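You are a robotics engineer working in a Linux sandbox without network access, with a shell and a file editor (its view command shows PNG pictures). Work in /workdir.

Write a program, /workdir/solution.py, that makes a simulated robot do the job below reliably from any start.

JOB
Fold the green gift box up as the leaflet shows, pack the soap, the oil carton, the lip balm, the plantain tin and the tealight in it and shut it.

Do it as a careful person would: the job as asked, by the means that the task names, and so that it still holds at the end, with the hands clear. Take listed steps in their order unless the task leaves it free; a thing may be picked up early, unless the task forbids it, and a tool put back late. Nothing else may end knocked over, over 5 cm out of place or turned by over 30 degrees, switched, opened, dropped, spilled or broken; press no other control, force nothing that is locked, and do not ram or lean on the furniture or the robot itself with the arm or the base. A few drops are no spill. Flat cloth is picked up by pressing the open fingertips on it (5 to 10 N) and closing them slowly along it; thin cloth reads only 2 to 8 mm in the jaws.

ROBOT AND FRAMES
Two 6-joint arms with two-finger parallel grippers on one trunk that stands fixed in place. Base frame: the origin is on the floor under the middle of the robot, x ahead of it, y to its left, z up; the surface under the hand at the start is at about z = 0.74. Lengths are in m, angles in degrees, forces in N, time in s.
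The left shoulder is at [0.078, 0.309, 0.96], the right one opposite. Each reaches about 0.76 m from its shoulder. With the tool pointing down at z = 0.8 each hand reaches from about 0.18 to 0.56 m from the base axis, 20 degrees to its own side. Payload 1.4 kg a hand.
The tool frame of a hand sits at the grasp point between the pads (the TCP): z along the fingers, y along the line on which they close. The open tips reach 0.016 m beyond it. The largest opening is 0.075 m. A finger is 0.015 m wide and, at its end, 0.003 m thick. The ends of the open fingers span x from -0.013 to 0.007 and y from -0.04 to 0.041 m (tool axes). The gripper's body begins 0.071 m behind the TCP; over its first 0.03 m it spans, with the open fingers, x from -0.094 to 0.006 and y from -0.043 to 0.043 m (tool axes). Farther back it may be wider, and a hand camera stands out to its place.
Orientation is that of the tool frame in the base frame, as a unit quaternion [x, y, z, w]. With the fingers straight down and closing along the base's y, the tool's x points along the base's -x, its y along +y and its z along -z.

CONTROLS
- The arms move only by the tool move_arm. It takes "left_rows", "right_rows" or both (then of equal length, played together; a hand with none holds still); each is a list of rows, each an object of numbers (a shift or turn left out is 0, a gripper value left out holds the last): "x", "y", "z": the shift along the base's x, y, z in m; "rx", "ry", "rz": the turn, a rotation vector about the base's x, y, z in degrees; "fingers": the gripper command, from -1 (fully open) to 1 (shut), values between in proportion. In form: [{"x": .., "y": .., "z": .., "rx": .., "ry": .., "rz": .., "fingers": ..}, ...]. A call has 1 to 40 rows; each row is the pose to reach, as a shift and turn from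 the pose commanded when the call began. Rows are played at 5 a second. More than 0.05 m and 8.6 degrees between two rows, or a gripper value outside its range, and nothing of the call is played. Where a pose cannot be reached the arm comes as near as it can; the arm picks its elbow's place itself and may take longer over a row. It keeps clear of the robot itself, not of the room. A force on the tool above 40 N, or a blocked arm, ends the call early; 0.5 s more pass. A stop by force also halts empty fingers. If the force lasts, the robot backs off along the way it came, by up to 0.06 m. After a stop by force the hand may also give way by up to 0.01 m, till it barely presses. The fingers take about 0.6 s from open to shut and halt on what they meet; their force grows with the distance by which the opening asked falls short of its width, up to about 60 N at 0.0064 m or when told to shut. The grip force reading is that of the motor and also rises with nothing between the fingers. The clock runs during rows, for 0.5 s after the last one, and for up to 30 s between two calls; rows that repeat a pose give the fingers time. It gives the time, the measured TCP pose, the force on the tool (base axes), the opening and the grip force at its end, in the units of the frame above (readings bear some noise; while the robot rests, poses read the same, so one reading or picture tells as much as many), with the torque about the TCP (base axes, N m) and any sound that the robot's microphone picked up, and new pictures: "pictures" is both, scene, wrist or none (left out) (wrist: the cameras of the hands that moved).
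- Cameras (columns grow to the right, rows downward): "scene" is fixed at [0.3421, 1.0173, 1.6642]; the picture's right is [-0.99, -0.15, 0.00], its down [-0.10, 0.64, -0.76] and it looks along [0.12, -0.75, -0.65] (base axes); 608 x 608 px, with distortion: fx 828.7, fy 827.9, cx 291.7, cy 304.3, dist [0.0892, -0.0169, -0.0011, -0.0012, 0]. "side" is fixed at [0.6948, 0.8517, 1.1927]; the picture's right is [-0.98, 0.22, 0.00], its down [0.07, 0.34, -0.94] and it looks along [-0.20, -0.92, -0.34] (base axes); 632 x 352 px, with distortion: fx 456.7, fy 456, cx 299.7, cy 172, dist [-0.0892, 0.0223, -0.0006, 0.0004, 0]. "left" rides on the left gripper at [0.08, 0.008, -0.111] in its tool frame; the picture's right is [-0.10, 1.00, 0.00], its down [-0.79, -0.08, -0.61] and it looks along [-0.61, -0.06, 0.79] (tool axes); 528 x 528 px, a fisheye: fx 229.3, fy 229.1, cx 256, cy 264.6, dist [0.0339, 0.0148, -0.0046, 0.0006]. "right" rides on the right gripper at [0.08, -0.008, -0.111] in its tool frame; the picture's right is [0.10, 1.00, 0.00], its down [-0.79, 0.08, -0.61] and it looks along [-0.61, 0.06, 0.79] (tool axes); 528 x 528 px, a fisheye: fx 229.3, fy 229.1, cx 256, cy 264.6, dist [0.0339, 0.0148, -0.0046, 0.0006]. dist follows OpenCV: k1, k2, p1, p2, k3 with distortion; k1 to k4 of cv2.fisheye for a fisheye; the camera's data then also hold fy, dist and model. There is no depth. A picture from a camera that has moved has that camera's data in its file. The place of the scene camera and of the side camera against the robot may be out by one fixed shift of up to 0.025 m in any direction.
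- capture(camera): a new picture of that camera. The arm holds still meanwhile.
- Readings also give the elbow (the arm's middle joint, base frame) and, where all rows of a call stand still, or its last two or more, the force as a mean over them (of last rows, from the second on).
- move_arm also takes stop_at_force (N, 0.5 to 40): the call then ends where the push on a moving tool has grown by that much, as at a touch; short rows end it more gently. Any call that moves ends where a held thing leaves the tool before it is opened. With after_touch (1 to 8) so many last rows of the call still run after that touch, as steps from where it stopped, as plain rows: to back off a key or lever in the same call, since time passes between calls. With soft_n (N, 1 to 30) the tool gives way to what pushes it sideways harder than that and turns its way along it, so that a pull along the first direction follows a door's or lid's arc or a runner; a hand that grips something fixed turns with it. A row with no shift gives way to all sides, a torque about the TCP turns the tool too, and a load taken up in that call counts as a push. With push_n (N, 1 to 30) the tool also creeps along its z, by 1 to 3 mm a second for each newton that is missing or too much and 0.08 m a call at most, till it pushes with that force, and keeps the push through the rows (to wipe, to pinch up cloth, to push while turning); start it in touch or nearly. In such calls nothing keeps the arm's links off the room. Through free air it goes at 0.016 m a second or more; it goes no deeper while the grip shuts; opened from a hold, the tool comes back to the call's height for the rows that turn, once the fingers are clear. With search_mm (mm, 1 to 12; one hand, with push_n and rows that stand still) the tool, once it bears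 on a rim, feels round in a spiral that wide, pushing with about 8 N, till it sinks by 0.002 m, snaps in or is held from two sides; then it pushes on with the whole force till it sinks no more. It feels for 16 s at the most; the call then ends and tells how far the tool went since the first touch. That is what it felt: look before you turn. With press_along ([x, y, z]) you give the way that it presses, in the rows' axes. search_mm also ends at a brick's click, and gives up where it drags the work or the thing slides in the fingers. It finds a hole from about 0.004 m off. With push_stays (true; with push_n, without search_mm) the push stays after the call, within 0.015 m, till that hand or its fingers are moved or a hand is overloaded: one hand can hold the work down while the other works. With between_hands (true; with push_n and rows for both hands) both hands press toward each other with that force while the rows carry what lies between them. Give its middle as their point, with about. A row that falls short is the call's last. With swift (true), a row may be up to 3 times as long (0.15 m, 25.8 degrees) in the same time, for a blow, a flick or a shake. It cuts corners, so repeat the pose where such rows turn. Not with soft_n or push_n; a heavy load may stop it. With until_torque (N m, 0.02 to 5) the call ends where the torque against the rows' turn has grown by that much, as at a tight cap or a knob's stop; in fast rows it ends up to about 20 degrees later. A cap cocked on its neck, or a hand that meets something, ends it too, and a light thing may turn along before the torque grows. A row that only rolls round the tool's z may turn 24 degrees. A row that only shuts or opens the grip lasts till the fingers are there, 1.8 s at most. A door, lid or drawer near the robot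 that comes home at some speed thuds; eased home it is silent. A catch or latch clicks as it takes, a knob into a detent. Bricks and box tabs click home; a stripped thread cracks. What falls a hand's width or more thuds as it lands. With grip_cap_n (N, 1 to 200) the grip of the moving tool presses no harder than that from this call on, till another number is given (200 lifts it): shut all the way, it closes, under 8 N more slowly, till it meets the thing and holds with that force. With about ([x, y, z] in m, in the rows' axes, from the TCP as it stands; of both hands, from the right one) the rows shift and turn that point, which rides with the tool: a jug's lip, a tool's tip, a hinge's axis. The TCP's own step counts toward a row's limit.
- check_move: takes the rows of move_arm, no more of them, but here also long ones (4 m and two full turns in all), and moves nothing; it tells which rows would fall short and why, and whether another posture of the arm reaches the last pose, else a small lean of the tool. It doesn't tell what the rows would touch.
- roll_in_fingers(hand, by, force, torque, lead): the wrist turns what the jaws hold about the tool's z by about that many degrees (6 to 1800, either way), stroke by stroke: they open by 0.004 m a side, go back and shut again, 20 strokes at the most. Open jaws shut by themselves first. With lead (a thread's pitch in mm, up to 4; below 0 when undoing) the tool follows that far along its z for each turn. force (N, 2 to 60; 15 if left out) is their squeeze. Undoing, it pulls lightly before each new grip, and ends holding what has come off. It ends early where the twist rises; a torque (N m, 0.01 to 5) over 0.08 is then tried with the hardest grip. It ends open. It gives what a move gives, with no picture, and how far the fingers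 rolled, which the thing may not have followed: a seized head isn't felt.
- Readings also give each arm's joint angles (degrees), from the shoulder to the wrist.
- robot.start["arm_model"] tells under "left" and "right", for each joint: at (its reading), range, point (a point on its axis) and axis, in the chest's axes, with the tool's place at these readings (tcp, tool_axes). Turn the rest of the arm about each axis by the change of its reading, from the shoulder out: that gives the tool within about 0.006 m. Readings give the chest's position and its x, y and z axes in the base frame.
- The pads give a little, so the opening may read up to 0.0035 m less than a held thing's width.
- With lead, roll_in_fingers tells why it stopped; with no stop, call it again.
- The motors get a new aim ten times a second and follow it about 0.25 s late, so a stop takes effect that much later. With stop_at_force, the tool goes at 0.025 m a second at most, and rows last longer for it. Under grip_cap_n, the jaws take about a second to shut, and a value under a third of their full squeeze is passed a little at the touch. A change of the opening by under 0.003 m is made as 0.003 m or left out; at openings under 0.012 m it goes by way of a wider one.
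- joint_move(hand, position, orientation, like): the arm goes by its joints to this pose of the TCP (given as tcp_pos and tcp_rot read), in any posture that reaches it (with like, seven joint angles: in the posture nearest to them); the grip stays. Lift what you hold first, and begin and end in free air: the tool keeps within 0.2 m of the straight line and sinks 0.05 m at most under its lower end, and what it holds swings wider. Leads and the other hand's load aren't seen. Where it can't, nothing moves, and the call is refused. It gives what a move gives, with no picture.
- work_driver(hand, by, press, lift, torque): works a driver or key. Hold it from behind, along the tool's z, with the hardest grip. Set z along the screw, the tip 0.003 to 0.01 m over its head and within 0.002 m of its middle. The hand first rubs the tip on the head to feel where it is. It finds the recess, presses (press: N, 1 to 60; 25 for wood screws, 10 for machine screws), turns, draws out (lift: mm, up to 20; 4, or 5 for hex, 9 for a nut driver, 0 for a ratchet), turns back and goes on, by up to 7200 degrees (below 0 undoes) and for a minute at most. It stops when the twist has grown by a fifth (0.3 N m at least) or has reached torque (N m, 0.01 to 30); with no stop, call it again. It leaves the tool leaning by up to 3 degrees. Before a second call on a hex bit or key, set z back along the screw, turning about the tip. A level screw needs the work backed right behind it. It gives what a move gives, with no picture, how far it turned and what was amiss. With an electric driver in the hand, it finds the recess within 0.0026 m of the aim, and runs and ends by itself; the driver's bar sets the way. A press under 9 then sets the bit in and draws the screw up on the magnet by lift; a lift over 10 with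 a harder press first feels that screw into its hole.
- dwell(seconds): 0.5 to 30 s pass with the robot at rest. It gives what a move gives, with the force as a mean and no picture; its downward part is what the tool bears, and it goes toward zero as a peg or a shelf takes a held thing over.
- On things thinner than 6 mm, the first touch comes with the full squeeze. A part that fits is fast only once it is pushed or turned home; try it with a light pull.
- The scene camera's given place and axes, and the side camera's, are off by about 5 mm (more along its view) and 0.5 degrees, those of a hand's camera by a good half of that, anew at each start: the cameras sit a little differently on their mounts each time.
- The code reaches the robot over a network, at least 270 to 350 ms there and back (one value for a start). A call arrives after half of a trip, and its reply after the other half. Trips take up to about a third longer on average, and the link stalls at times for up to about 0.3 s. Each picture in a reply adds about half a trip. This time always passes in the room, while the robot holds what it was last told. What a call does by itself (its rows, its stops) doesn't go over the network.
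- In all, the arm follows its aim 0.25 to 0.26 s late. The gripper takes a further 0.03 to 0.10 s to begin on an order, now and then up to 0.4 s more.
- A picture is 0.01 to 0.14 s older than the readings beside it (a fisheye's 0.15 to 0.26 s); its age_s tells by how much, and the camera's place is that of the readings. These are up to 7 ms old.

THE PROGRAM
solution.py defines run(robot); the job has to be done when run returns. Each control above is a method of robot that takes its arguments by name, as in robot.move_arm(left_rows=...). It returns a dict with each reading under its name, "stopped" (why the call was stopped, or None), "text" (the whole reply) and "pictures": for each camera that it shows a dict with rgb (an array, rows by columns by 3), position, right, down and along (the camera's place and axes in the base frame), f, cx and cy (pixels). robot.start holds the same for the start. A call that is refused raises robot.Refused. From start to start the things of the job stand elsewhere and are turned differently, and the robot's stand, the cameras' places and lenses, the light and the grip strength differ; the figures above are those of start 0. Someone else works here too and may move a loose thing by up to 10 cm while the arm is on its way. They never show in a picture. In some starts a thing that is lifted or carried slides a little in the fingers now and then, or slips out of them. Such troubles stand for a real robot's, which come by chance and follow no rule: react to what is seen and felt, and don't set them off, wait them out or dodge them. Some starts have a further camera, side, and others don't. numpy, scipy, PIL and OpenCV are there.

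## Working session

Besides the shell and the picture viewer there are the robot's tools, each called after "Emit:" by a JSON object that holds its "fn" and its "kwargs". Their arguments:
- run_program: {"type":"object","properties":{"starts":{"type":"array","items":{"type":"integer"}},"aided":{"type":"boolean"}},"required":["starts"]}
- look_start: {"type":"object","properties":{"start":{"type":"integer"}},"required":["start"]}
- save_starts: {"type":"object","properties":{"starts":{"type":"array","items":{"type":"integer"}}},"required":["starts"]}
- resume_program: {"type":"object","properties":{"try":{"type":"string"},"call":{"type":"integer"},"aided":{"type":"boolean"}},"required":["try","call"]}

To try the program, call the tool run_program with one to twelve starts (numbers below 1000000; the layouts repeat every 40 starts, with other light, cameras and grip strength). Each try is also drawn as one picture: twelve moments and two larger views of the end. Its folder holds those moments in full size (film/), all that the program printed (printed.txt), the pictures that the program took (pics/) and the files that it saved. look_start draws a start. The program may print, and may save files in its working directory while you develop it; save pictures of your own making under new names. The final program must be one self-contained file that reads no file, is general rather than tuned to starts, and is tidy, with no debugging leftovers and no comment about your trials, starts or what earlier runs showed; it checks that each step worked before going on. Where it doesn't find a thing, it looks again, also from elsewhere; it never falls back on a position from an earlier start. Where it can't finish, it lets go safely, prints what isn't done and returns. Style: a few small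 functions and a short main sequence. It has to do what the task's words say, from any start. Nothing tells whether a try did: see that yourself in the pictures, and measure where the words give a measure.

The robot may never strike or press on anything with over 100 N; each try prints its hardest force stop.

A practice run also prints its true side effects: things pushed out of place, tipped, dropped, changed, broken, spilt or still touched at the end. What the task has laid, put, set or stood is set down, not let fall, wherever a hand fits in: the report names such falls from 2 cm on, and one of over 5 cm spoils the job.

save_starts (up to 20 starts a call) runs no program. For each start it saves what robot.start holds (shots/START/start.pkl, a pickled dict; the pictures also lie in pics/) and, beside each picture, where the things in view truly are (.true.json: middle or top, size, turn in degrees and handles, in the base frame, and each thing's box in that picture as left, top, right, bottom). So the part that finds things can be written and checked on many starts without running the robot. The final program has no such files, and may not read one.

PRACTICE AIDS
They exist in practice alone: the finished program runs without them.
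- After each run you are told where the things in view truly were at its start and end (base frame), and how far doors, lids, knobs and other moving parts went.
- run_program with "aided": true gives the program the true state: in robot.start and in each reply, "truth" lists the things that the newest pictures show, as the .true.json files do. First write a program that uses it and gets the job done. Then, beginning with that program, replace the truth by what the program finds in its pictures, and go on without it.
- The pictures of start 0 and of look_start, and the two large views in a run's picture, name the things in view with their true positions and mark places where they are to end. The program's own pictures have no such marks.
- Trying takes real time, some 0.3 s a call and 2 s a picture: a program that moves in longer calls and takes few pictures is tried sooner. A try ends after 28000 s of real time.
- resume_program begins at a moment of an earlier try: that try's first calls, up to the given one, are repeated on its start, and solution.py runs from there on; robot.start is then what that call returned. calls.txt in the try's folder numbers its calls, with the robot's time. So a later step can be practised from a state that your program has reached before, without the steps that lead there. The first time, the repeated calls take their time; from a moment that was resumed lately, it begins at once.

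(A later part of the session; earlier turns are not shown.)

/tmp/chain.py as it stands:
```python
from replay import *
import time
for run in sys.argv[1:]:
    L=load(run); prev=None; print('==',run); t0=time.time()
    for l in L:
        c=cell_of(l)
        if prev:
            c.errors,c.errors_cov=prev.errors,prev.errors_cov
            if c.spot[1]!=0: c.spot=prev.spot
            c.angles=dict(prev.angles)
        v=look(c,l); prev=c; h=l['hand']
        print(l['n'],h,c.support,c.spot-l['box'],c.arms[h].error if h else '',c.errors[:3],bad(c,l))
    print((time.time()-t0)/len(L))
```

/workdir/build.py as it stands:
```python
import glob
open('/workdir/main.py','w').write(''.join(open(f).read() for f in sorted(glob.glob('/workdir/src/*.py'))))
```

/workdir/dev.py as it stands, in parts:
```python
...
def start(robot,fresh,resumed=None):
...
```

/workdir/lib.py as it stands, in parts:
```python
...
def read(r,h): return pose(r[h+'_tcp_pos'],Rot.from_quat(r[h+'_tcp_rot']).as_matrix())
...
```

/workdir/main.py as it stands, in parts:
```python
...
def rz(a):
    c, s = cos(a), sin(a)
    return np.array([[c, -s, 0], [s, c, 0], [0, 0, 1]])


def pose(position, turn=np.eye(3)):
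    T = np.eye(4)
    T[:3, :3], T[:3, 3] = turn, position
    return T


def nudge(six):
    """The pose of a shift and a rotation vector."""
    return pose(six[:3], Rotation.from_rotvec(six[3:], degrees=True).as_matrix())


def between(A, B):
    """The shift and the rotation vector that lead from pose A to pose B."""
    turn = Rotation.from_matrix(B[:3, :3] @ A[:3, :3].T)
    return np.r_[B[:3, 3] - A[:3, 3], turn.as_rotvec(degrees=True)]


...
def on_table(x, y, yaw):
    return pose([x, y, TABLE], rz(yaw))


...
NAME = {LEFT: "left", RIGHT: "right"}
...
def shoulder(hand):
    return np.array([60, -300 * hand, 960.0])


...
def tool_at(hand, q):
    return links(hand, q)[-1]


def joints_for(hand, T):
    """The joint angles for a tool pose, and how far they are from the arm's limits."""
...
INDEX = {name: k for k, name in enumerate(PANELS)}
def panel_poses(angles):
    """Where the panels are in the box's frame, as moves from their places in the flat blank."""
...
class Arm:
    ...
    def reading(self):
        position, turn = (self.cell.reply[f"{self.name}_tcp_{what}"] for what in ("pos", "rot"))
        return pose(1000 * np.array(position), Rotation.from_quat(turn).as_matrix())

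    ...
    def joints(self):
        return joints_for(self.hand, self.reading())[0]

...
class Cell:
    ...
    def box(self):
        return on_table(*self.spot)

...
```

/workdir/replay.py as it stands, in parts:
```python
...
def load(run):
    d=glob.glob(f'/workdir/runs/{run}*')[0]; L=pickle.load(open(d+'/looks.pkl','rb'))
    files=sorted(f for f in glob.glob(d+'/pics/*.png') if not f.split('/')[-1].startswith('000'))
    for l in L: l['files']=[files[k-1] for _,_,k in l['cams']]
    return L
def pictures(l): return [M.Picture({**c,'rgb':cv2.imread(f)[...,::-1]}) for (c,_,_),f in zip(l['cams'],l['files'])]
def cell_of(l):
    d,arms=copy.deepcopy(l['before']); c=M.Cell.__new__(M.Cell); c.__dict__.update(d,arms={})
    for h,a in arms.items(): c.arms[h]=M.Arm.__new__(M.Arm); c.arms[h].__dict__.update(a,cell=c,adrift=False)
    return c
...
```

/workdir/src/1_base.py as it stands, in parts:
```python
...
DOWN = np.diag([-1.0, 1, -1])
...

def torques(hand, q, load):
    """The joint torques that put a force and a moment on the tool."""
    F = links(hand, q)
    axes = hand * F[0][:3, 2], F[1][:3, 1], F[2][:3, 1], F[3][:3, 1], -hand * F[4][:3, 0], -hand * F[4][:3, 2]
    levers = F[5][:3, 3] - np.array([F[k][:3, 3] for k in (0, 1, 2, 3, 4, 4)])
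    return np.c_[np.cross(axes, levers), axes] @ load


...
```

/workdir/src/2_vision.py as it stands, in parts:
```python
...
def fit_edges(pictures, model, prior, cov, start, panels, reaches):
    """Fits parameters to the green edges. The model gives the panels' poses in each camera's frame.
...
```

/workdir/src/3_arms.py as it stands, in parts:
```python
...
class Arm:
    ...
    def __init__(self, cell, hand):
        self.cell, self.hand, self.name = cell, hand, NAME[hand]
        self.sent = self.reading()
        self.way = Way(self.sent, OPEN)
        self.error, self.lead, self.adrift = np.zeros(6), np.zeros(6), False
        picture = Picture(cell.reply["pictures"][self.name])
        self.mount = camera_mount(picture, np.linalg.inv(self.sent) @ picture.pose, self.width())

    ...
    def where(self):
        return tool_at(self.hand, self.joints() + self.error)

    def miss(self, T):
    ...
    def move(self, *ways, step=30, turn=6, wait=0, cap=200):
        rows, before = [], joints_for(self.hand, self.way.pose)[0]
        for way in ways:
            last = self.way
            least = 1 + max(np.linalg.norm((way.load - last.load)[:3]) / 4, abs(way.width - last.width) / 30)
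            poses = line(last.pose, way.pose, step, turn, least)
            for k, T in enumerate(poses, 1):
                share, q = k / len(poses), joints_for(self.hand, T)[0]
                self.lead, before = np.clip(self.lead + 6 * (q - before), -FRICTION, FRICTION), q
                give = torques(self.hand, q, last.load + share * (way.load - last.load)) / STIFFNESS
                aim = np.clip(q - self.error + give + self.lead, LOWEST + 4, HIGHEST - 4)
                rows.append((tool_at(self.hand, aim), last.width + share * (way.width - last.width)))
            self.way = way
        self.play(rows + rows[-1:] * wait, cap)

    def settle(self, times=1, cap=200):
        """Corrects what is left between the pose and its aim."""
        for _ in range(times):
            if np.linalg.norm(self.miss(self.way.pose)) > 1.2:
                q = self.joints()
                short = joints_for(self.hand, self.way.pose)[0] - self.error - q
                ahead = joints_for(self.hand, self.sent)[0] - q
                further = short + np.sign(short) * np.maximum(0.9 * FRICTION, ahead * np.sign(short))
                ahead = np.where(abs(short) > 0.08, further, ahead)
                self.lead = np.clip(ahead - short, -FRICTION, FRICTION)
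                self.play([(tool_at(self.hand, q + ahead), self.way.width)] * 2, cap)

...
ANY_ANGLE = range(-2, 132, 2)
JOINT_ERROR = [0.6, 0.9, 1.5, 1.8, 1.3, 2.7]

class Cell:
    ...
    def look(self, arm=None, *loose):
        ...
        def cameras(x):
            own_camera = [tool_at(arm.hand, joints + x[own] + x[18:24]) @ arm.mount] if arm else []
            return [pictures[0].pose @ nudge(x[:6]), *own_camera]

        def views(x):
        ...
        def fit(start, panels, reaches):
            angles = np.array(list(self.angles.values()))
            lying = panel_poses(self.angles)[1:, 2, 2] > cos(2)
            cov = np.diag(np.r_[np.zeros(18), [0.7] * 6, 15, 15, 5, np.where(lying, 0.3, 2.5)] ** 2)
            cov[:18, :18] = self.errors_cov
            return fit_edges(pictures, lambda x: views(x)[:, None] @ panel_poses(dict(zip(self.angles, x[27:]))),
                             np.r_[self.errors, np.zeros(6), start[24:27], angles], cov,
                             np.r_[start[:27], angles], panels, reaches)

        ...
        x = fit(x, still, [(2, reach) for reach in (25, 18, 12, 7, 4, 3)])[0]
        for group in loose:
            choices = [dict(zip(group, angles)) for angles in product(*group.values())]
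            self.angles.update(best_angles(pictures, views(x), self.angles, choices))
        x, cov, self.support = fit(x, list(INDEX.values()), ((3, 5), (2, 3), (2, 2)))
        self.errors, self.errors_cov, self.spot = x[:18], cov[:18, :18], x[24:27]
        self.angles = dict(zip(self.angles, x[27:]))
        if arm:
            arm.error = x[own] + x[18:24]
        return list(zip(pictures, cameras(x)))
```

```bash
cd /workdir; cat > /tmp/free.py <<'E'
from replay import *
out={}
for run in sys.argv[1:]:
    L=load(run); last={}
    for l in L:
        if not l['hand']: continue
        c=cell_of(l); c.reply=l['reply']; a=c.arms[l['hand']]; P=pictures(l); q=a.joints(); box=M.on_table(*l['box']); PP=M.panel_poses(l['ang'])
        T0=M.tool_at(a.hand,q)
        def model(x): return (np.linalg.inv(T0@M.nudge(x)@a.mount)@box@PP)[None]
        s1=np.linalg.inv(T0)@M.tool_at(a.hand,q+a.error); s1=M.between(np.eye(4),s1)
        best=max((M.fit_edges(P[1:],model,np.zeros(6),np.diag([30,30,30,6,6,6])**2,s,list(M.INDEX.values()),[[r] for r in (30,25,18,12,7,4,3,2,2)]) for s in (s1,last.get(a.hand,np.zeros(6)))),key=lambda r:r[2])
        last[a.hand]=best[0]; T=T0@M.nudge(best[0])
        out.setdefault((run,a.hand),[]).append((l['n'],q,T,best[1],a.mount,np.linalg.inv(a.reading())@P[1].pose,best[2][0]))
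pickle.dump(out,open('/tmp/free.pkl','wb'))
E
PYTHONPATH=$PYTHONPATH:/workdir python3 /tmp/free.py 069_start25 069_start23 069_start34 069_start15
cat > /tmp/free2.py <<'E'
from replay import *
from scipy.optimize import least_squares
D=pickle.load(open('/tmp/free.pkl','rb'))
for (run,h),rows in D.items():
    print('==',run,h,'mount',M.between(rows[0][5],rows[0][4]))
    rows=[r for r in rows if r[6]>100]
    for r in rows[::max(1,len(rows)//6)]: print('  ',r[0],r[6],np.round(r[1]),M.between(M.tool_at(h,r[1]),r[2]),'sd',np.sqrt(np.diag(r[3])))
    for name,sg in (('joints',[3]*6+[1e-3]*9),('+tool',[3]*6+[10]*3+[1e-3]*6),('+base',[3]*6+[1e-3]*3+[10]*3+[1]*3)):
        def res(x): return np.array([M.between(M.pose(M.shoulder(h))@M.nudge(x[9:15])@M.pose(-M.shoulder(h))@M.tool_at(h,r[1]+x[:6])@M.pose(x[6:9]),r[2]) for r in rows])
        x=least_squares(lambda x:np.r_[(res(x)/[2,2,2,.7,.7,.7]).ravel(),x/sg],np.zeros(15)).x
        print(name,x[np.array(sg)>.01],'rms',np.sqrt((res(x)**2).mean(0)))
E
PYTHONPATH=$PYTHONPATH:/workdir python3 /tmp/free2.py
```

```text
== 069_start25 -1 mount [-2.3  2.3  6.   0.  -0.  -0.1]
   8 136 [-34.   9. 100.  72.  90.  -4.] [-2.2 11.1  0.4  4.6 -1.  -2.3] sd [3.9 2.5 7.7 0.5 0.9 0.4]
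   94 178 [ 60.  31. 102.  51.  88. -24.] [ -0.3 -16.3  -2.9  -1.2  -6.   -1.6] sd [1.2 0.2 1.3 0.2 0.2 0.1]
   110 166 [ 56.  36.  94.  53.  87. -28.] [ -0.1 -16.   -2.3  -1.   -6.2  -1.5] sd [0.6 0.3 1.2 0.2 0.2 0.1]
   129 164 [ 32.  53.  65.  53.  71. -48.] [-0.4 -8.6  1.3  1.2 -6.5 -1. ] sd [0.5 0.5 0.5 0.2 0.2 0.1]
   153 177 [ 30.  53.  63.  60.  79. -53.] [-1.2 -9.9  2.2  1.4 -6.4 -1.6] sd [0.5 0.4 0.6 0.2 0.1 0.1]
   177 162 [ 32.  52.  65.  53.  72. -49.] [-0.  -8.2  2.   1.4 -6.6 -0.5] sd [0.5 0.5 0.6 0.2 0.2 0.1]
   216 158 [ 36.  64.  42.  76.  87. -46.] [ -2.2 -11.2   1.4   1.   -6.4  -1.8] sd [0.7 0.4 1.1 0.3 0.2 0.1]
joints [ 2.8 -1.9  3.1 -5.   4.6  1. ] rms [3.9 5.7 1.7 0.5 0.9 0.4]
+tool [  1.5  -1.1  -0.   -3.    4.6  -0.4  -0.9 -13.7   7. ] rms [4.3 3.9 1.3 0.5 0.5 0.4]
+base [  1.3   0.4  -1.4  -2.6   4.   -0.3 -17.3  -0.8  -7.6  -0.   -0.9  -0.1] rms [1.9 1.2 0.7 0.3 0.4 0.4]
== 069_start25 1 mount [ 5.3  1.  -6.8 -0.1 -0.1 -0.1]
   12 164 [-34.   8. 101.  71.  90.  -4.] [ 5.1 21.6 -6.2  2.2  4.9 -0.5] sd [3.  1.3 2.9 0.3 0.6 0.2]
   27 139 [-5. 53. 61. 62. 88. -5.] [-4.6  8.5 -0.1 -1.1  5.3 -0.6] sd [1.6 1.6 2.6 0.4 0.9 0.2]
   42 166 [60. 54. 60. 52. 87. -6.] [ 10.9 -19.2  -9.5  -6.    2.1  -0.6] sd [0.6 0.5 0.8 0.2 0.2 0.1]
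   56 179 [61. 47. 73. 46. 88. -5.] [ 11.  -20.1 -10.   -5.8   1.9   0.3] sd [0.6 0.5 0.9 0.2 0.2 0.1]
   69 170 [60. 44. 78. 33. 86. -7.] [ 11.2 -18.6 -14.2  -5.9   2.   -0.5] sd [0.6 0.4 0.8 0.2 0.2 0.1]
   192 131 [ 35.  49.  66.  53.  80. -60.] [ -1.1 -14.6  -6.8  -4.8   3.   -1.1] sd [0.8 0.9 1.4 0.5 0.4 0.2]
   221 110 [ 43.  58.  52.  65.  89. -55.] [  0.6 -14.6  -5.5  -4.7   2.6  -0.1] sd [1.7 0.5 1.3 0.4 0.7 0.1]
joints [-0.9  3.4 -4.3  5.9  0.9 -0.5] rms [ 7.4 11.   4.3  0.9  0.4  0.4]
+tool [-1.5  3.2 -2.8  4.7  0.8 -1.2 -4.5  5.  -4.2] rms [ 6.7 11.1  4.2  0.9  0.5  0.3]
+base [ 0.3 -0.6  3.   3.5  0.9  0.7 24.3  6.2 -1.3 -0.3 -0.6  0. ] rms [2.4 1.1 1.2 0.2 0.5 0.3]
== 069_start23 -1 mount [ 1.5 -2.7 -0.9 -0.2  0.1  0.2]
   8 121 [-34.   8. 101.  72.  91.  -4.] [ 1.  -2.6  2.3 -3.1 -1.9  3.6] sd [3.9 2.6 9.7 0.8 0.7 0.2]
   43 227 [ 34.  50.  68.  62.  90. -35.] [-4.1  6.2 -1.5 -2.   2.1  3.6] sd [0.5 0.3 0.6 0.1 0.2 0.1]
   53 198 [ 35.  51.  69.  61.  92. -37.] [-3.9  3.8 -2.8 -2.   1.7  2.8] sd [0.6 0.3 0.6 0.2 0.2 0.1]
   62 216 [ 35.  49.  70.  61.  93. -37.] [-3.4  4.8 -2.5 -1.9  1.8  3.1] sd [0.7 0.3 0.8 0.2 0.2 0.1]
   71 176 [ 35.  48.  72.  60.  93. -37.] [-1.8  5.  -2.5 -2.1  1.9  3. ] sd [0.8 0.2 1.  0.2 0.2 0.1]
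joints [-1.6  0.1  0.1  0.5 -2.9  1.6] rms [1.5 1.1 1.3 0.2 0.5 0.4]
+tool [-1.6  0.9  0.  -0.4 -2.9  1.6  2.7 -2.  -5.4] rms [1.  1.  0.4 0.2 0.3 0.4]
+base [-1.2  0.5  0.1  0.1 -3.4  1.8 -0.9  2.4  1.2  0.4 -0.5  0.1] rms [0.9 0.9 0.4 0.1 0.1 0.4]
== 069_start23 1 mount [-0.4  0.4 -0.7 -0.  -0.1 -0.1]
   12 171 [-34.   8. 100.  71.  90.  -4.] [-0.   9.2 -0.9 -0.1  1.3  5.2] sd [3.1 0.9 2.8 0.3 0.4 0.3]
   27 218 [ -8.  13. 128.  39.  89.  -4.] [ 1.7  4.5  0.2 -0.8  1.   4.8] sd [0.8 0.5 1.1 0.1 0.2 0.2]
   77 206 [ 35.  54.  64.  56.  69. 108.] [-2.5 -1.3 -6.6 -2.  -1.2  4.2] sd [0.7 0.4 1.3 0.3 0.2 0.1]
   87 224 [ 23.  64.  46.  63.  70. 113.] [-2.7  1.5 -6.  -2.1 -0.8  4.3] sd [0.7 0.4 1.5 0.3 0.2 0.1]
   97 228 [ 23.  64.  46.  62.  69. 113.] [-4.8  2.5 -6.3 -2.2 -0.8  4.2] sd [0.7 0.4 1.5 0.3 0.2 0.1]
   107 226 [ 23.  64.  45.  63.  69. 113.] [-5.   4.  -5.7 -2.1 -0.9  4.5] sd [0.7 0.4 1.5 0.3 0.2 0.1]
joints [ 0.8  1.1 -1.1  1.   1.1 -3.6] rms [2.3 5.1 0.8 0.7 0.1 0.5]
+tool [ 1.2  0.2 -0.2  1.3  1.6 -3.6 -3.8  7.   1.1] rms [1.5 1.8 0.8 0.3 0.3 0.2]
+base [ 0.5  0.3  0.3  1.8  0.4 -4.2  7.6  4.7 -5.1 -0.9 -1.2  0.1] rms [1.1 1.4 1.1 0.1 0.2 0.2]
== 069_start34 -1 mount [-1.9 -5.8  4.1  0.  -0.  -0. ]
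   8 121 [-34.   9. 100.  71.  90.  -4.] [ 1.2 -0.6  0.1 -0.5 -0.2  0.3] sd [6.  2.2 4.6 0.4 0.9 0.5]
   93 177 [ 53.  34.  95.  50.  90. -49.] [-0.1  1.6 -1.9  0.3 -0.3 -0. ] sd [1.  0.3 1.1 0.2 0.2 0.1]
   99 172 [ 58.  34.  95.  51.  90. -32.] [ 2.   2.2 -3.5  0.4 -0.5  0.2] sd [0.8 0.3 1.3 0.3 0.2 0.1]
   120 159 [ 34.  61.  47.  67.  81. -55.] [-1.2  1.8 -1.5  0.3 -0.3 -0. ] sd [0.5 0.5 0.7 0.3 0.2 0.1]
   130 154 [ 33.  62.  47.  67.  81. -56.] [-2.   1.  -0.8  0.5 -0.3  0.3] sd [0.6 0.4 0.9 0.3 0.2 0.1]
   139 139 [ 33.  60.  49.  65.  82. -54.] [-0.7  2.4 -0.8  0.4 -0.4  0.4] sd [0.5 0.2 0.8 0.2 0.2 0.1]
   148 138 [ 33.  63.  44.  68.  82. -55.] [-0.  -0.  -1.2  0.3 -0.3 -0.4] sd [0.5 0.3 0.8 0.2 0.2 0.1]
joints [ 0.   0.   0.3 -0.2  0.3  0.1] rms [1.4 0.9 1.2 0.3 0.3 0.2]
+tool [-0.2  0.  -0.3  0.3  0.3 -0.1 -0.1 -2.3  2.8] rms [1.  1.  1.  0.3 0.2 0.2]
+base [ 0.2  0.4 -0.2  0.4 -0.1  0.3  0.4  1.5 -3.1  0.2 -0.7 -0. ] rms [1.  0.8 0.5 0.2 0.2 0.2]
== 069_start34 1 mount [-0.2 -1.8  1.9 -0.1  0.1 -0.1]
   12 169 [-34.   8. 100.  71.  90.  -4.] [ 4.4  7.   0.1 -0.5  1.1 -0.3] sd [3.  1.  2.2 0.3 0.5 0.2]
   27 260 [ -7.  11. 130.  38.  89.  -8.] [ 2.2  5.2  1.1 -1.   0.5 -0.2] sd [0.6 0.6 1.1 0.1 0.2 0.1]
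   37 238 [ -7.  11. 129.  39.  89.  -8.] [ 2.2  4.1  0.8 -1.1  0.5 -0.4] sd [0.6 0.5 1.  0.1 0.2 0.1]
   42 187 [ 57.  37.  93.  41.  85. -20.] [ 5.5 -5.2 -0.8 -2.  -1.  -0.7] sd [0.6 0.4 0.7 0.2 0.2 0.1]
   52 178 [ 57.  37.  91.  41.  85. -20.] [ 6.  -5.2 -3.  -1.8 -0.9 -0.7] sd [0.7 0.4 0.7 0.2 0.2 0.1]
   56 173 [ 55.  29. 105.  27.  81. -21.] [ 4.4 -4.7 -2.8 -2.  -0.8 -0.6] sd [0.6 0.4 0.7 0.2 0.2 0.1]
   65 169 [ 55.  29. 105.  26.  81. -21.] [ 5.5 -5.9 -3.6 -1.9 -0.8 -0.8] sd [0.6 0.3 0.8 0.2 0.3 0.1]
   75 167 [ 53.  29. 106.  26.  80. -22.] [ 4.5 -4.1 -2.9 -1.9 -0.4 -1.7] sd [0.6 0.2 0.9 0.2 0.2 0.1]
   86 148 [ 53.  28. 107.  26.  81. -24.] [ 4.3 -4.1 -2.8 -2.  -0.6 -1.7] sd [0.8 0.2 1.4 0.3 0.3 0.2]
   105 165 [ 30.  51.  66.  52.  71. -60.] [-0.9 -3.1 -0.  -2.  -0.2 -1.2] sd [0.5 0.5 0.8 0.3 0.2 0.1]
   115 154 [ 29.  51.  66.  51.  71. -60.] [-2.1 -1.1 -1.7 -1.7  0.1 -1.1] sd [0.5 0.4 0.9 0.2 0.2 0.1]
joints [ 0.   0.7 -0.8  1.   1.4  0.7] rms [3.2 4.9 1.3 0.4 0.4 0.4]
+tool [-0.7  0.7 -1.   1.2  1.3 -0.2 -1.7  5.8  1.4] rms [2.7 4.7 1.3 0.4 0.3 0.4]
+base [ 0.6  0.1  1.1  0.4  1.2  1.3  8.7  2.3 -0.5 -0.1 -1.   0.1] rms [1.8 1.2 0.7 0.1 0.2 0.4]
== 069_start15 -1 mount [-2.7  0.6 -0.2  0.1 -0.2 -0.3]
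   8 154 [-33.   8. 101.  71.  90.  -3.] [ 5.  -2.1  1.2 -0.8  2.6 -1. ] sd [4.4 3.7 7.4 0.4 0.8 0.4]
   17 128 [ 14.  36.  92.  50.  89. -75.] [ 1.7  2.9 -1.7  1.8  2.  -0.8] sd [0.6 1.  1.5 0.3 0.5 0.2]
   37 139 [ 13.  31.  99.  48.  89. -75.] [ 2.7  1.1 -2.3  1.8  2.1 -1.2] sd [0.6 0.8 1.6 0.2 0.4 0.2]
joints [ 0.4  2.3 -2.9  2.7  1.  -0.5] rms [2.5 3.1 1.3 0.4 0.2 0.2]
+tool [ 0.7  3.3 -3.4  2.1  1.1 -0.3  4.2 -3.  -4. ] rms [1.2 1.2 2.  0.4 0.3 0.2]
+base [ 0.5  1.3 -0.1  1.5  0.9 -0.4  9.5  0.9  3.4  0.2 -0.3 -0.1] rms [0.4 0.8 0.4 0.2 0.1 0.2]
== 069_start15 1 mount [-4.2  3.   1.3  0.   0.1 -0.1]
   12 189 [-34.   8. 100.  71.  90.  -4.] [-0.8  0.4 -1.  -1.9 -1.6 -1.5] sd [2.8 1.4 2.7 0.3 0.3 0.3]
   43 207 [ 39.  36.  96.  26.  71. -36.] [-1.7  5.5  4.   0.4 -1.8 -1.6] sd [0.4 0.3 0.8 0.1 0.2 0.1]
   53 205 [ 39.  38.  93.  26.  71. -36.] [-1.1  4.1  2.9  0.5 -1.7 -1.8] sd [0.4 0.4 0.7 0.1 0.2 0.1]
   57 188 [ 37.  33. 106.  11.  65. -34.] [-3.1  4.9  4.   0.6 -1.7 -1.6] sd [0.4 0.4 0.7 0.1 0.2 0.1]
   66 171 [ 36.  33. 106.  10.  64. -35.] [-1.8  1.9  2.9  0.6 -1.5 -1.6] sd [0.5 0.3 1.2 0.2 0.2 0.2]
joints [ 0.9 -1.5  1.9 -2.5  1.5  2. ] rms [1.5 1.3 1.  0.2 0.4 0.2]
+tool [ 1.  -1.6  1.4 -2.1  1.6  2.2  2.9  0.   2.1] rms [0.8 1.4 0.7 0.3 0.3 0.2]
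+base [ 0.3 -0.9  1.2 -2.2  1.   1.8 -4.3  2.  -1.8 -0.2 -0.5  0. ] rms [0.6 1.1 0.7 0.1 0.1 0.1]
```

```bash
cd /workdir; cat > /tmp/free3.py <<'E'
from replay import *
from scipy.optimize import least_squares
D=pickle.load(open('/tmp/free.pkl','rb')); Q0=np.array([30,40,80,55,90,-20])
for (run,h),rows in D.items():
    rows=[r for r in rows if r[6]>100]; print('==',run,h,len(rows))
    W=[np.linalg.cholesky(np.linalg.inv(r[3]+np.diag([1,1,1,.2,.2,.2])**2)).T for r in rows]
    for name,sg in (('joints',[3]*6+[1e-3]*12),('gain0',[3]*6+[5]+[1e-3]*11),('gain',[3]*6+[5]*6+[1e-3]*6),('gain+tool',[3]*6+[5]*6+[4]*3+[1e-3]*3),('base',[3]*6+[1e-3]*9+[15]*3)):
        def res(x): return np.array([M.between(np.eye(4),np.linalg.inv(M.pose(x[15:18])@M.tool_at(h,r[1]+x[:6]+x[6:12]*(r[1]-Q0)/100)@M.pose(x[12:15]))@r[2]) for r in rows])
        s=least_squares(lambda x:np.r_[np.concatenate([w@e for w,e in zip(W,res(x))]),x/sg],np.zeros(18)); x=s.x
        print('%-9s %5.0f'%(name,2*s.cost),x[np.array(sg)>.01],'rms',np.sqrt((res(x)**2).mean(0)))
E
PYTHONPATH=$PYTHONPATH:/workdir python3 /tmp/free3.py
```

```text
== 069_start25 -1 19
joints      868 [ 2.7 -2.5  4.3 -6.1  4.5  0.9] rms [6.  4.2 2.1 0.7 0.3 0.4]
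gain0       841 [ 2.6 -2.5  4.3 -6.1  4.5  0.9  1. ] rms [5.7 3.9 2.2 0.7 0.3 0.5]
gain        468 [ 2.7 -2.8  5.3 -7.1  4.1  0.7  0.5 -4.7 -4.6  1.  -5.1 -1.1] rms [3.6 2.9 3.5 0.4 0.7 0.5]
gain+tool   404 [ 1.8 -2.2  3.8 -6.2  4.2 -0.4  0.1 -3.4 -3.3  1.4 -2.9 -1.3 -3.1 -8.1  1.3] rms [3.3 3.5 2.8 0.4 0.5 0.4]
base        203 [  1.1  -1.4  -0.3  -2.7   4.4  -0.6 -16.3  -4.5 -11.3] rms [2.1 1.7 1.3 0.4 0.3 0.4]
== 069_start25 1 13
joints     1618 [-1.2  5.3 -7.6  8.6  0.8 -0.7] rms [ 4.4 12.8  5.6  0.8  0.6  0.4]
gain0       941 [-0.7  5.1 -7.2  8.1  0.9 -0.5 -3.2] rms [3.8 6.3 5.5 0.7 0.5 1.3]
gain        790 [-0.7  5.7 -7.7  8.1  0.6 -0.5 -3.4 -6.2 -2.6 -4.9 -8.   0.5] rms [4.2 5.9 3.4 0.5 0.6 1.3]
gain+tool   742 [ -0.8   7.   -6.    5.4   0.7  -0.6  -3.3  -6.8  -2.1  -1.8  -5.2   0.4  -2.3   1.2 -16.9] rms [5.2 5.9 3.9 0.6 0.8 1.3]
base        134 [ 0.4  0.1  2.4  3.6  1.1  0.7 25.3  4.8  1.8] rms [1.3 2.4 2.4 0.7 0.5 0.3]
== 069_start23 -1 5
joints       57 [-1.6 -0.1  0.6  0.1 -3.   1.6] rms [1.5 1.  1.7 0.4 0.2 0.4]
gain0        54 [-1.6 -0.1  0.5  0.1 -3.   1.6  0.5] rms [1.6 1.2 1.6 0.4 0.2 0.3]
gain         24 [-1.5 -0.7  0.8 -0.5 -2.9  2.  -0.3  3.3 -1.8  6.7  1.6  2.8] rms [1.9 1.  1.8 0.4 0.4 0.3]
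gain+tool    22 [-1.5  0.3 -0.6  0.  -2.9  1.9  0.4  2.9 -1.2  5.7  1.3  1.3  3.5 -1.3 -1.1] rms [1.6 0.8 2.4 0.4 0.3 0.3]
base         37 [-1.2  0.8  1.8 -2.1 -3.   2.   1.4  3.3 12.6] rms [1.9 0.8 0.7 0.4 0.2 0.3]
== 069_start23 1 12
joints      386 [ 0.7  1.4 -2.1  1.9  1.4 -4. ] rms [2.7 5.7 1.6 0.2 0.4 0.2]
gain0       170 [ 0.4  1.4 -2.1  1.9  1.5 -3.8 -3.6] rms [2.6 2.5 1.8 0.3 0.4 0.6]
gain         54 [ 0.5  1.4 -2.2  2.   1.1 -2.5 -4.   0.9  1.3  2.2 -3.3 -1.2] rms [1.6 1.2 1.8 0.3 0.2 0.2]
gain+tool    35 [ 0.6  0.8 -1.2  1.7  1.1 -3.  -2.5 -0.1 -0.3  0.8 -3.2 -0.8  0.5  3.6  1.4] rms [1.4 0.8 1.  0.2 0.1 0.1]
base        147 [ 0.5  0.9 -0.2  1.1  1.5 -4.4  6.   5.5  3.3] rms [1.8 2.7 1.3 0.4 0.5 0.1]
== 069_start34 -1 7
joints       49 [-0.1  0.1  0.1 -0.1  0.2  0.1] rms [0.9 1.3 1.2 0.5 0.1 0.2]
gain0        47 [-0.   0.1  0.1 -0.1  0.2  0.1 -0.3] rms [0.8 1.1 1.2 0.4 0.1 0.3]
gain         40 [ 0.   0.   0.3 -0.1  0.1  0.4 -0.7 -0.2 -0.5 -1.2 -2.2  1.1] rms [0.7 1.1 1.3 0.4 0.1 0.2]
gain+tool    37 [-0.2  0.2 -0.9  0.8  0.2  0.2 -0.5  0.7  0.4 -0.7 -1.   1.   0.4 -2.2  3. ] rms [0.9 1.2 1.2 0.4 0.1 0.2]
base         47 [ 0.2  0.  -0.2  0.4  0.2  0.3  1.4  2.  -2.4] rms [0.8 1.2 1.1 0.5 0.1 0.2]
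== 069_start34 1 11
joints      398 [ 0.   0.9 -1.3  1.5  1.5  0.6] rms [2.3 5.6 1.  0.4 0.4 0.4]
gain0       220 [ 0.2  0.9 -1.2  1.2  1.5  0.8 -2.1] rms [1.5 2.5 1.1 0.4 0.4 0.7]
gain        179 [ 0.3  0.6 -0.8  0.9  1.2  0.8 -2.1 -2.  -1.6 -2.2 -4.5  0.1] rms [1.6 2.2 1.1 0.3 0.3 0.7]
gain+tool   175 [-0.1  0.6 -0.8  0.9  1.2  0.4 -2.1 -1.2 -1.1 -2.  -3.7  0.1 -1.5  2.   0.6] rms [1.9 2.  1.1 0.2 0.3 0.6]
base        165 [ 0.6 -0.4  1.7 -0.3  1.7  1.2 10.4  2.6  3.7] rms [1.1 2.2 1.4 0.5 0.4 0.4]
== 069_start15 -1 3
joints       30 [ 0.2  2.8 -3.9  3.8  0.9 -0.7] rms [1.4 4.  2.3 0.3 0.2 0.2]
gain0        23 [-0.1  2.7 -3.7  3.5  0.9 -0.6 -1.3] rms [1.1 2.4 1.9 0.2 0.3 0.4]
gain          8 [-0.5  2.4 -3.2  3.1  0.9  0.2 -3.1 -0.7 -0.1 -0.2 -0.9  2.2] rms [1.  0.2 1.  0.2 0.3 0.2]
gain+tool     8 [-0.6  2.4 -2.8  2.8  0.9  0.3 -3.4 -0.6 -0.  -0.  -0.9  2.4 -0.5  0.7 -1.2] rms [0.9 0.2 1.1 0.2 0.3 0.2]
base          7 [ 0.3  1.1  0.7  0.7  0.9 -0.7 11.  -0.7  6.7] rms [0.8 0.4 0.7 0.2 0.3 0.2]
== 069_start15 1 5
joints       37 [ 0.8 -1.5  1.9 -2.6  1.4  2.1] rms [1.9 1.  1.2 0.4 0.1 0.2]
gain0        36 [ 0.8 -1.5  1.9 -2.6  1.4  2.1  0.1] rms [1.8 0.9 1.2 0.4 0.1 0.2]
gain         14 [ 0.9 -1.3  1.7 -2.5  1.   2.   1.   3.1  2.3  1.7 -3.5 -1.3] rms [1.1 0.7 0.7 0.1 0.1 0.1]
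gain+tool    14 [ 0.7 -1.3  1.5 -2.2  0.9  1.8  1.1  3.1  2.4  1.6 -3.2 -1.6  0.1  1.4  0.9] rms [1.1 0.7 0.7 0.1 0.1 0.1]
base         23 [-0.1 -0.1  2.3 -4.3  1.1  1.3 -5.2  5.1  9.7] rms [1.2 0.9 0.6 0.2 0.2 0.1]
```

```bash
cd /workdir; cat > /tmp/free4.py <<'E'
from replay import *
from scipy.optimize import least_squares
from scipy.spatial.transform import Rotation
D=pickle.load(open('/tmp/free.pkl','rb'))
for (run,h),rows in D.items():
    rows=[r for r in rows if r[6]>100]; st=pickle.load(open('shots/%s/start.pkl'%run[9:],'rb')); n=M.NAME[h]
    T0=M.pose(1000*np.array(st[n+'_tcp_pos']),Rotation.from_quat(st[n+'_tcp_rot']).as_matrix()); q0=M.joints_for(h,T0)[0]
    W=[np.linalg.cholesky(np.linalg.inv(r[3]+np.diag([1.5,1.5,1.5,.3,.3,.3])**2)).T for r in rows]
    sg=[2]*6+[15]*3
    def f(x,q): return M.pose(x[6:9])@M.tool_at(h,q+x[:6])
    def res(x): return np.array([M.between(np.eye(4),np.linalg.inv(f(x,r[1]))@r[2]) for r in rows])
    s=least_squares(lambda x:np.r_[np.concatenate([w@e for w,e in zip(W,res(x))]),x/sg],np.zeros(9)); x=s.x
    print(run,h,'%4.0f'%(2*s.cost),x,'start',T0[:3,3].round(),'err there',M.between(T0,f(x,q0))[:3],end=' ')
    for p in ([380,-250*h,800],[380,-130*h,800]):
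        T=M.pose(p,M.DOWN); print(M.between(T,f(x,M.joints_for(h,T)[0]))[:3],end=' ')
    print()
E
PYTHONPATH=$PYTHONPATH:/workdir python3 /tmp/free4.py
```

```text
069_start25 -1  109 [  1.2  -1.4  -0.5  -2.5   4.5  -0.6 -16.5  -4.1 -12.4] start [337. 295. 983.] err there [-4.2  3.2 -4.9] [ 2.1 -0.1 -4.4] [ 1.7 -6.2 -4.2] 
069_start25 1   82 [ 0.4 -0.   2.8  3.2  1.2  0.7 25.3  5.1  3. ] start [270. -19. 984.] err there [  9.8 -13.4  -5.7] [-6.4 -0.3 -1.2] [-2.7 -8.9 -2.4] 
069_start23 -1   22 [-1.1  0.5  0.6 -0.6 -2.9  2.1  0.5  4.1  5.2] start [304. 133. 952.] err there [-0.7  0.1  1.7] [-2.4  0.6  1.1] [-2.2  2.1  1.2] 
069_start23 1   81 [ 0.6  0.5  0.2  0.9  1.5 -4.3  6.6  4.9  2. ] start [ 346. -490.  952.] err there [ 2.3  3.2 -0.2] [ 0.3 -0.4 -0.5] [ 0.9 -1.9 -1.2] 
069_start34 -1   24 [ 0.2 -0.1 -0.1  0.4  0.3  0.3  1.2  1.8 -3.1] start [ 293.  162. 1000.] err there [ 0.   1.8 -1.8] [ 0.9  1.1 -1.7] [ 0.6  1.1 -1.7] 
069_start34 1   86 [ 0.6 -0.5  1.6 -0.1  1.7  1.2 10.1  2.6  2.1] start [264. -69. 984.] err there [ 6.2 -2.2 -2.4] [1.3 0.9 0.1] [ 2.6 -1.1 -0.3] 
069_start15 -1    5 [ 0.4  1.   0.6  0.9  0.9 -0.6 10.9 -0.4  5.5] start [314. 534. 951.] err there [ 5.5 -3.3 -1. ] [ 0.6  2.2 -0.5] [ 1.7  4.9 -1.5] 
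069_start15 1   15 [ 0.1 -0.7  1.5 -2.8  1.2  1.5 -5.1  3.2  2.6] start [ 308. -124. 1000.] err there [ 1.3  5.  -1.4] [-0.6  2.3  0.2] [0.1 3.9 0.3] 
```

```bash
cd /workdir; cat > /tmp/free5.py <<'E'
from replay import *
from scipy.optimize import least_squares
D=pickle.load(open('/tmp/free.pkl','rb')); K=list(D); R={k:[r for r in D[k] if r[6]>100] for k in K}
W={k:[np.linalg.cholesky(np.linalg.inv(r[3]+np.diag([1.5,1.5,1.5,.3,.3,.3])**2)).T for r in R[k]] for k in K}
def fit(nom,sb,show=False):
    tot=0
    for k in K:
        h=k[1]; N=M.pose([nom[0],-h*nom[1],nom[2]],M.rz(h*nom[3])@M.DOWN); qn=M.joints_for(h,N)[0]
        def res(x):
            B=M.pose(x[6:9]+N[:3,3]-M.tool_at(h,qn+x[:6])[:3,3])
            return np.array([M.between(np.eye(4),np.linalg.inv(B@M.tool_at(h,r[1]+x[:6]))@r[2]) for r in R[k]])
        s=least_squares(lambda x:np.r_[np.concatenate([w@e for w,e in zip(W[k],res(x))]),x/([2]*6+[sb]*3)],np.zeros(9),max_nfev=4); tot+=2*s.cost
        if show: print(k,'%4.0f'%(2*s.cost),s.x,np.sqrt((res(s.x)**2).mean(0)))
    return tot
for nom in ([380,250,800,0],[380,300,800,0],[340,250,800,0],[420,250,800,0],[380,200,800,0],[380,250,860,0],[380,250,750,0],[380,250,800,25],[380,250,800,-25]): print(nom,round(fit(nom,1.5)))
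fit([380,250,800,0],2.5,True)
E
PYTHONPATH=$PYTHONPATH:/workdir python3 /tmp/free5.py
```

```text
[380, 250, 800, 0] 450
[380, 300, 800, 0] 465
[340, 250, 800, 0] 459
[420, 250, 800, 0] 443
[380, 200, 800, 0] 488
[380, 250, 860, 0] 443
[380, 250, 750, 0] 455
[380, 250, 800, 25] 449
[380, 250, 800, -25] 469
('069_start25', -1)  118 [ 0.9 -0.9 -0.4 -3.   4.4 -0.8  0.5  0.1 -2.6] [2.2 1.8 1.2 0.4 0.3 0.4]
('069_start25', 1)   91 [ 0.5  0.5  1.7  4.   1.2  0.8 -3.  -0.7 -0.9] [2.  2.8 2.5 0.7 0.5 0.3]
('069_start23', -1)   22 [-0.9  0.3  0.2  0.1 -3.   2.2 -1.1  0.6  0.4] [1.8 0.9 1.1 0.4 0.2 0.3]
('069_start23', 1)   81 [ 0.6  0.5  0.3  0.9  1.5 -4.3  0.2 -0.4 -0.4] [1.9 2.6 0.9 0.3 0.5 0.1]
('069_start34', -1)   24 [ 0.2 -0.1  0.   0.2  0.3  0.3  0.4  1.  -1.4] [0.7 1.2 1.1 0.4 0.1 0.2]
('069_start34', 1)   86 [ 0.6 -0.5  1.7 -0.2  1.7  1.2  1.2  0.9  0.1] [1.2 2.2 1.4 0.5 0.4 0.3]
('069_start15', -1)    5 [ 0.2  1.2  0.8  0.5  1.  -0.7  0.2  1.9 -0.2] [0.9 0.5 0.6 0.2 0.3 0.2]
('069_start15', 1)   15 [ 0.2 -0.7  1.3 -2.7  1.2  1.5 -0.4  1.9  0.2] [1.2 1.3 0.4 0.3 0.2 0.1]
```

```bash
cd /workdir; python3 - <<'E'
p='src/1_base.py'; s=open(p).read()
s=s.replace('''def torques(hand, q, load):''','''def base_shift(hand, error):
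    """The shift of an arm that goes with errors in its joints, as it reads true amid its work space."""
    middle = pose([390, -260 * hand, 820], DOWN)
    return pose((middle - tool_at(hand, joints_for(hand, middle)[0] + error))[:3, 3])


def torques(hand, q, load):''')
open(p,'w').write(s)
p='src/3_arms.py'; s=open(p).read()
s=s.replace("self.error, self.lead, self.adrift = np.zeros(6), np.zeros(6), False","self.error, self.shift, self.lead, self.adrift = np.zeros(6), np.eye(4), np.zeros(6), False")
s=s.replace('''        return tool_at(self.hand, self.joints() + self.error)
''','''        return self.shift @ tool_at(self.hand, self.joints() + self.error)

    def joints_at(self, T):
        """What the joints read when the tool is truly at T."""
        return joints_for(self.hand, np.linalg.inv(self.shift) @ T)[0] - self.error
''')
s=s.replace("rows, before = [], joints_for(self.hand, self.way.pose)[0]","rows, before = [], self.joints_at(self.way.pose)")
s=s.replace("share, q = k / len(poses), joints_for(self.hand, T)[0]","share, q = k / len(poses), self.joints_at(T)")
s=s.replace("np.clip(q - self.error + give + self.lead","np.clip(q + give + self.lead")
s=s.replace("short = joints_for(self.hand, self.way.pose)[0] - self.error - q","short = self.joints_at(self.way.pose) - q")
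s=s.replace("JOINT_ERROR = [0.6, 0.9, 1.5, 1.8, 1.3, 2.7]","JOINT_ERROR = [0.7, 0.8, 1.3, 2.3, 2.3, 2.5]")
s=s.replace('''            own_camera = [tool_at(arm.hand, joints + x[own] + x[18:24]) @ arm.mount] if arm else []
            return [pictures[0].pose @ nudge(x[:6]), *own_camera]
''','''            found = [pictures[0].pose @ nudge(x[:6])]
            if arm:
                found.append(base_shift(arm.hand, x[own]) @ tool_at(arm.hand, joints + x[own] + x[18:24]) @ arm.mount)
            return found
''')
s=s.replace("            arm.error = x[own] + x[18:24]\n","            arm.error, arm.shift = x[own] + x[18:24], base_shift(arm.hand, x[own])\n")
s=s.replace("[0.7] * 6, 15, 15, 5","[0.6] * 6, 15, 15, 5")
open(p,'w').write(s)
E
python3 build.py; sed -i 's/if prev:$/if not prev: c.errors_cov=np.diag(np.r_[[12]*3,[.4]*3,M.JOINT_ERROR,M.JOINT_ERROR]**2)\n        if prev:/' /tmp/chain.py; (PYTHONPATH=$PYTHONPATH:/workdir python3 /tmp/chain.py 069_start25 >/tmp/o1 &  PYTHONPATH=$PYTHONPATH:/workdir python3 /tmp/chain.py 069_start23 069_start34 > /tmp/o2; wait); cat /tmp/o1; awk 'NR%2' /tmp/o2
```

```text
== 069_start25
3 None [230] [-8.6 19.5  0.8]  [0.4 7.7 8. ] 
4 None [231] [-8.6 19.7  0.8]  [0.4 7.9 8.3] 
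8 -1 [230, 135] [-4.   6.2  0.8] [-0.1  0.1 -1.1 -2.9  3.3 -1.6] [ 2.1 -0.6 19.5] 
12 1 [232, 157] [-6.7  0.5  0.6] [0.3 0.2 1.9 3.5 1.2 0.2] [ 4.3 -3.2 22.8] 
17 1 [231, 166] [-4.1 -0.4  0.8] [ 0.4 -0.2  2.   3.9  1.2  0.3] [ 3.9 -4.3 24.4] 
27 1 [232, 139] [-3.  -1.   0.8] [ 0.5 -0.1  1.8  4.1  1.3  0.2] [ 3.9 -4.9 25.2] 
37 1 [233, 140] [-2.5 -1.4  0.8] [0.6 0.2 1.8 4.  1.5 0.3] [ 3.9 -5.3 25.8] 
42 1 [187, 166] [-1.5 -0.3  0.7] [0.8 0.2 2.1 4.1 1.2 0.5] [ 2.5 -5.  25.3] 
52 1 [150, 157] [-1.  -0.1  0. ] [0.6 0.4 2.1 3.7 0.9 0.5] [ 2.4 -4.9 25.2] 
56 1 [150, 177] [-0.9 -0.3  0. ] [0.9 0.3 2.1 3.6 1.  0.4] [ 2.4 -4.9 25.4] 
65 1 [151, 170] [-1.3  0.3  0.4] [0.7 0.5 2.1 3.6 1.  0.5] [ 2.4 -4.9 25.5] 
69 1 [152, 173] [-1.4  0.2  0.5] [1.  0.4 1.9 3.7 1.3 0.5] [ 2.4 -4.9 25.6] 
78 1 [145, 161] [-1.5  0.   0.3] [0.7 0.5 2.  3.7 1.  0.5] [ 2.3 -4.9 25.7] 
84 -1 [187, 161] [-1.7  0.1  0.3] [ 0.3 -0.4 -0.5 -3.3  3.9 -1.1] [ 3.6 -4.7 25.4] 
90 -1 [225, 175] [0.3 0.6 0.3] [ 0.  -0.2 -0.2 -3.5  4.2 -1.3] [ 4.4 -5.1 25.1] 
94 -1 [210, 189] [0.2 0.6 0.2] [-0.  -0.3 -0.  -3.5  4.2 -1.3] [ 4.9 -5.3 25. ] 
100 -1 [211, 180] [ 0.1 -0.3  0.1] [ 0.  -0.4  0.1 -3.7  4.2 -1.4] [ 5.2 -5.4 24.9] 
104 -1 [196, 184] [ 0.2 -0.5  0.1] [ 0.1 -0.4  0.3 -3.8  4.3 -1.3] [ 5.5 -5.6 24.8] 
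110 -1 [209, 176] [-0.6  0.1 -0.1] [ 0.2 -0.5  0.3 -3.8  4.2 -1.3] [ 5.6 -5.7 24.8] 
115 -1 [169, 150] [-0.2 -0.2 -0.1] [ 0.2 -0.7  0.5 -3.5  4.2 -1. ] [ 4.9 -6.  24.9] 
125 -1 [172, 150] [ 0.1 -0.8  0.4] [ 0.5 -0.8  0.3 -3.4  4.3 -1.2] [ 4.4 -6.2 24.9] near side:80/76
129 -1 [199, 148] [ 0.5 -1.   0.4] [ 0.3 -0.7  0.4 -3.7  4.3 -1.2] [ 3.9 -6.6 25. ] near side:80/76
139 -1 [217, 145] [ 1.1 -0.4 -0.2] [ 0.6 -0.6  0.3 -3.7  4.5 -1.2] [ 3.5 -6.7 25.1] 
143 -1 [199, 162] [ 1.1 -0.3 -0.2] [ 0.5 -0.5  0.1 -3.6  4.1 -1.1] [ 3.4 -6.7 25.1] near front ear:3/-1
153 -1 [204, 163] [ 0.5 -1.   0.5] [ 0.5 -0.6  0.1 -3.6  4.2 -1.1] [ 3.2 -6.7 25.2] near front ear:4/-1
163 -1 [199, 162] [ 0.5 -0.6  0.4] [ 0.5 -0.5  0.1 -3.5  4.3 -1.1] [ 3.  -6.6 25.3] near front ear:4/-1
173 -1 [199, 162] [ 1.  -0.3  0.1] [ 0.5 -0.5  0.1 -3.6  4.3 -1.1] [ 2.8 -6.6 25.4] near front ear:4/-1
177 -1 [231, 166] [ 1.2 -0.7  0.1] [ 0.2 -0.5  0.3 -4.   4.5 -1.2] [ 2.4 -6.7 25.7] near front ear:4/-1
187 -1 [222, 157] [ 1.  -0.8  0.7] [ 0.5 -0.5  0.3 -4.   4.5 -1.2] [ 2.1 -6.8 25.9] near front ear:3/-1
192 1 [213, 117] [-0.   0.1  1.2] [0.9 0.1 2.4 3.9 1.3 0.5] [ 2.2 -6.8 25.9] near side:80/76 near front ear:3/-1
202 1 [191, 117] [ 1.  -0.2  0.9] [1.1 0.2 2.3 3.8 1.2 0.5] [ 2.2 -6.8 26. ] near side:79/76 near front ear:4/-1
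207 -1 [187, 132] [ 1.9 -0.8  0.6] [ 0.4 -0.2 -0.  -3.8  4.1 -1.2] [ 2.8 -6.8 26. ] near front ear:3/-1
216 -1 [174, 150] [ 2.  -1.4  0.2] [ 0.4 -0.1 -0.2 -3.9  4.4 -1.2] [ 3.2 -6.8 26. ] 
221 1 [185, 111] [ 1.6 -1.   0.5] [1.1 0.2 2.3 4.  1.1 0.7] [ 3.2 -6.8 26. ] 
230 1 [191, 93] [ 2.1 -0.5  0.6] [1.1 0.1 2.2 4.2 1.1 0.6] [ 3.2 -6.8 26. ] 
239 1 [192, 81] [ 2.1  0.2 -0.1] [1.  0.2 2.  4.2 1.1 0.6] [ 3.2 -6.8 26. ] 
3.042483071486155
== 069_start23
4 None [299] [22.6 -6.7  0.1]  [ 0.4 -0.2  0.2] 
12 1 [297, 172] [ 6.7 -3.2 -0.3] [ 1.1 -0.1  0.9  0.3  0.9 -3.8] [ 9.5 -9.5  6.6] 
27 1 [300, 217] [ 3.5 -3.2 -0.4] [ 0.5 -0.2  0.1  1.   1.  -3.9] [ 10.1 -12.    8.3] 
43 -1 [243, 227] [ 2.1 -2.7 -0.4] [-0.5  0.2  0.   0.3 -2.9  2.8] [ 11.5 -12.6   8.6] 
62 -1 [187, 216] [ 2.2 -1.9  0.3] [-0.7  0.3  0.1 -0.1 -2.7  2.7] [ 12.5 -12.9   8.7] 
77 1 [182, 203] [ 1.7 -1.4  0.2] [ 0.2 -0.1  0.9  1.1  2.  -4.8] [ 13.1 -12.7   8.5] 
87 1 [201, 224] [ 0.1 -1.   0.1] [ 0.2 -0.1  0.7  1.2  1.7 -4.8] [ 12.9 -12.2   8.3] 
97 1 [201, 224] [ 1.  -0.5  0.4] [ 0.4  0.   0.6  1.2  1.8 -4.8] [ 12.7 -11.8   8.2] 
107 1 [203, 222] [ 1.  -1.3 -0. ] [ 0.4  0.1  0.6  1.3  1.7 -4.8] [ 12.6 -11.4   8.1] 
3.2155384389977706
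3 None [251] [-18.8   8.3  -0.6]  [-1.6  3.2  5.6] 
8 -1 [252, 119] [-9.   2.4 -0.6] [-0.4  0.1 -0.4  0.3 -0.5 -0.7] [-8.1 -4.8 11.9] 
17 1 [247, 98] [-4.1 -2.1 -0.3] [-0.1 -0.2  0.6  0.4  1.   0.5] [-5.2 -9.  16.3] 
37 1 [251, 238] [-3.2 -2.4 -0.1] [-0.2 -0.   0.9 -0.5  1.2  0.3] [ -4.4 -10.   17. ] 
52 1 [160, 177] [-2.4 -1.2 -0.1] [ 0.1 -0.1  1.5 -0.1  1.8  0.6] [ -6.3 -10.4  16.7] 
65 1 [164, 169] [-2.  -0.9 -0.1] [ 0.3 -0.2  1.5 -0.1  2.   0.5] [ -6.8 -10.4  16.6] 
86 1 [165, 154] [-0.7 -1.   0.5] [ 0.1 -0.2  1.5 -0.1  1.8  0.6] [ -6.9 -10.3  16.4] 
99 -1 [207, 183] [-0.7 -1.1  0.3] [-0.4  0.5  0.2 -0.5  0.3 -0.1] [ -6.4 -10.2  16. ] 
115 1 [174, 143] [ 0.2 -1.2  0.6] [ 0.5 -0.5  1.4  0.3  1.7  0.8] [ -6.4 -10.3  16. ] 
130 -1 [125, 149] [ 0.1 -1.  -0.1] [0.1 0.2 0.  0.  0.5 0.2] [ -7.  -10.2  16.3] 
148 -1 [109, 142] [ 0.1 -0.8  0.5] [-0.1  0.3 -0.2 -0.   0.4  0.3] [ -7.2 -10.   16.7] far back ear:-0/-7
```

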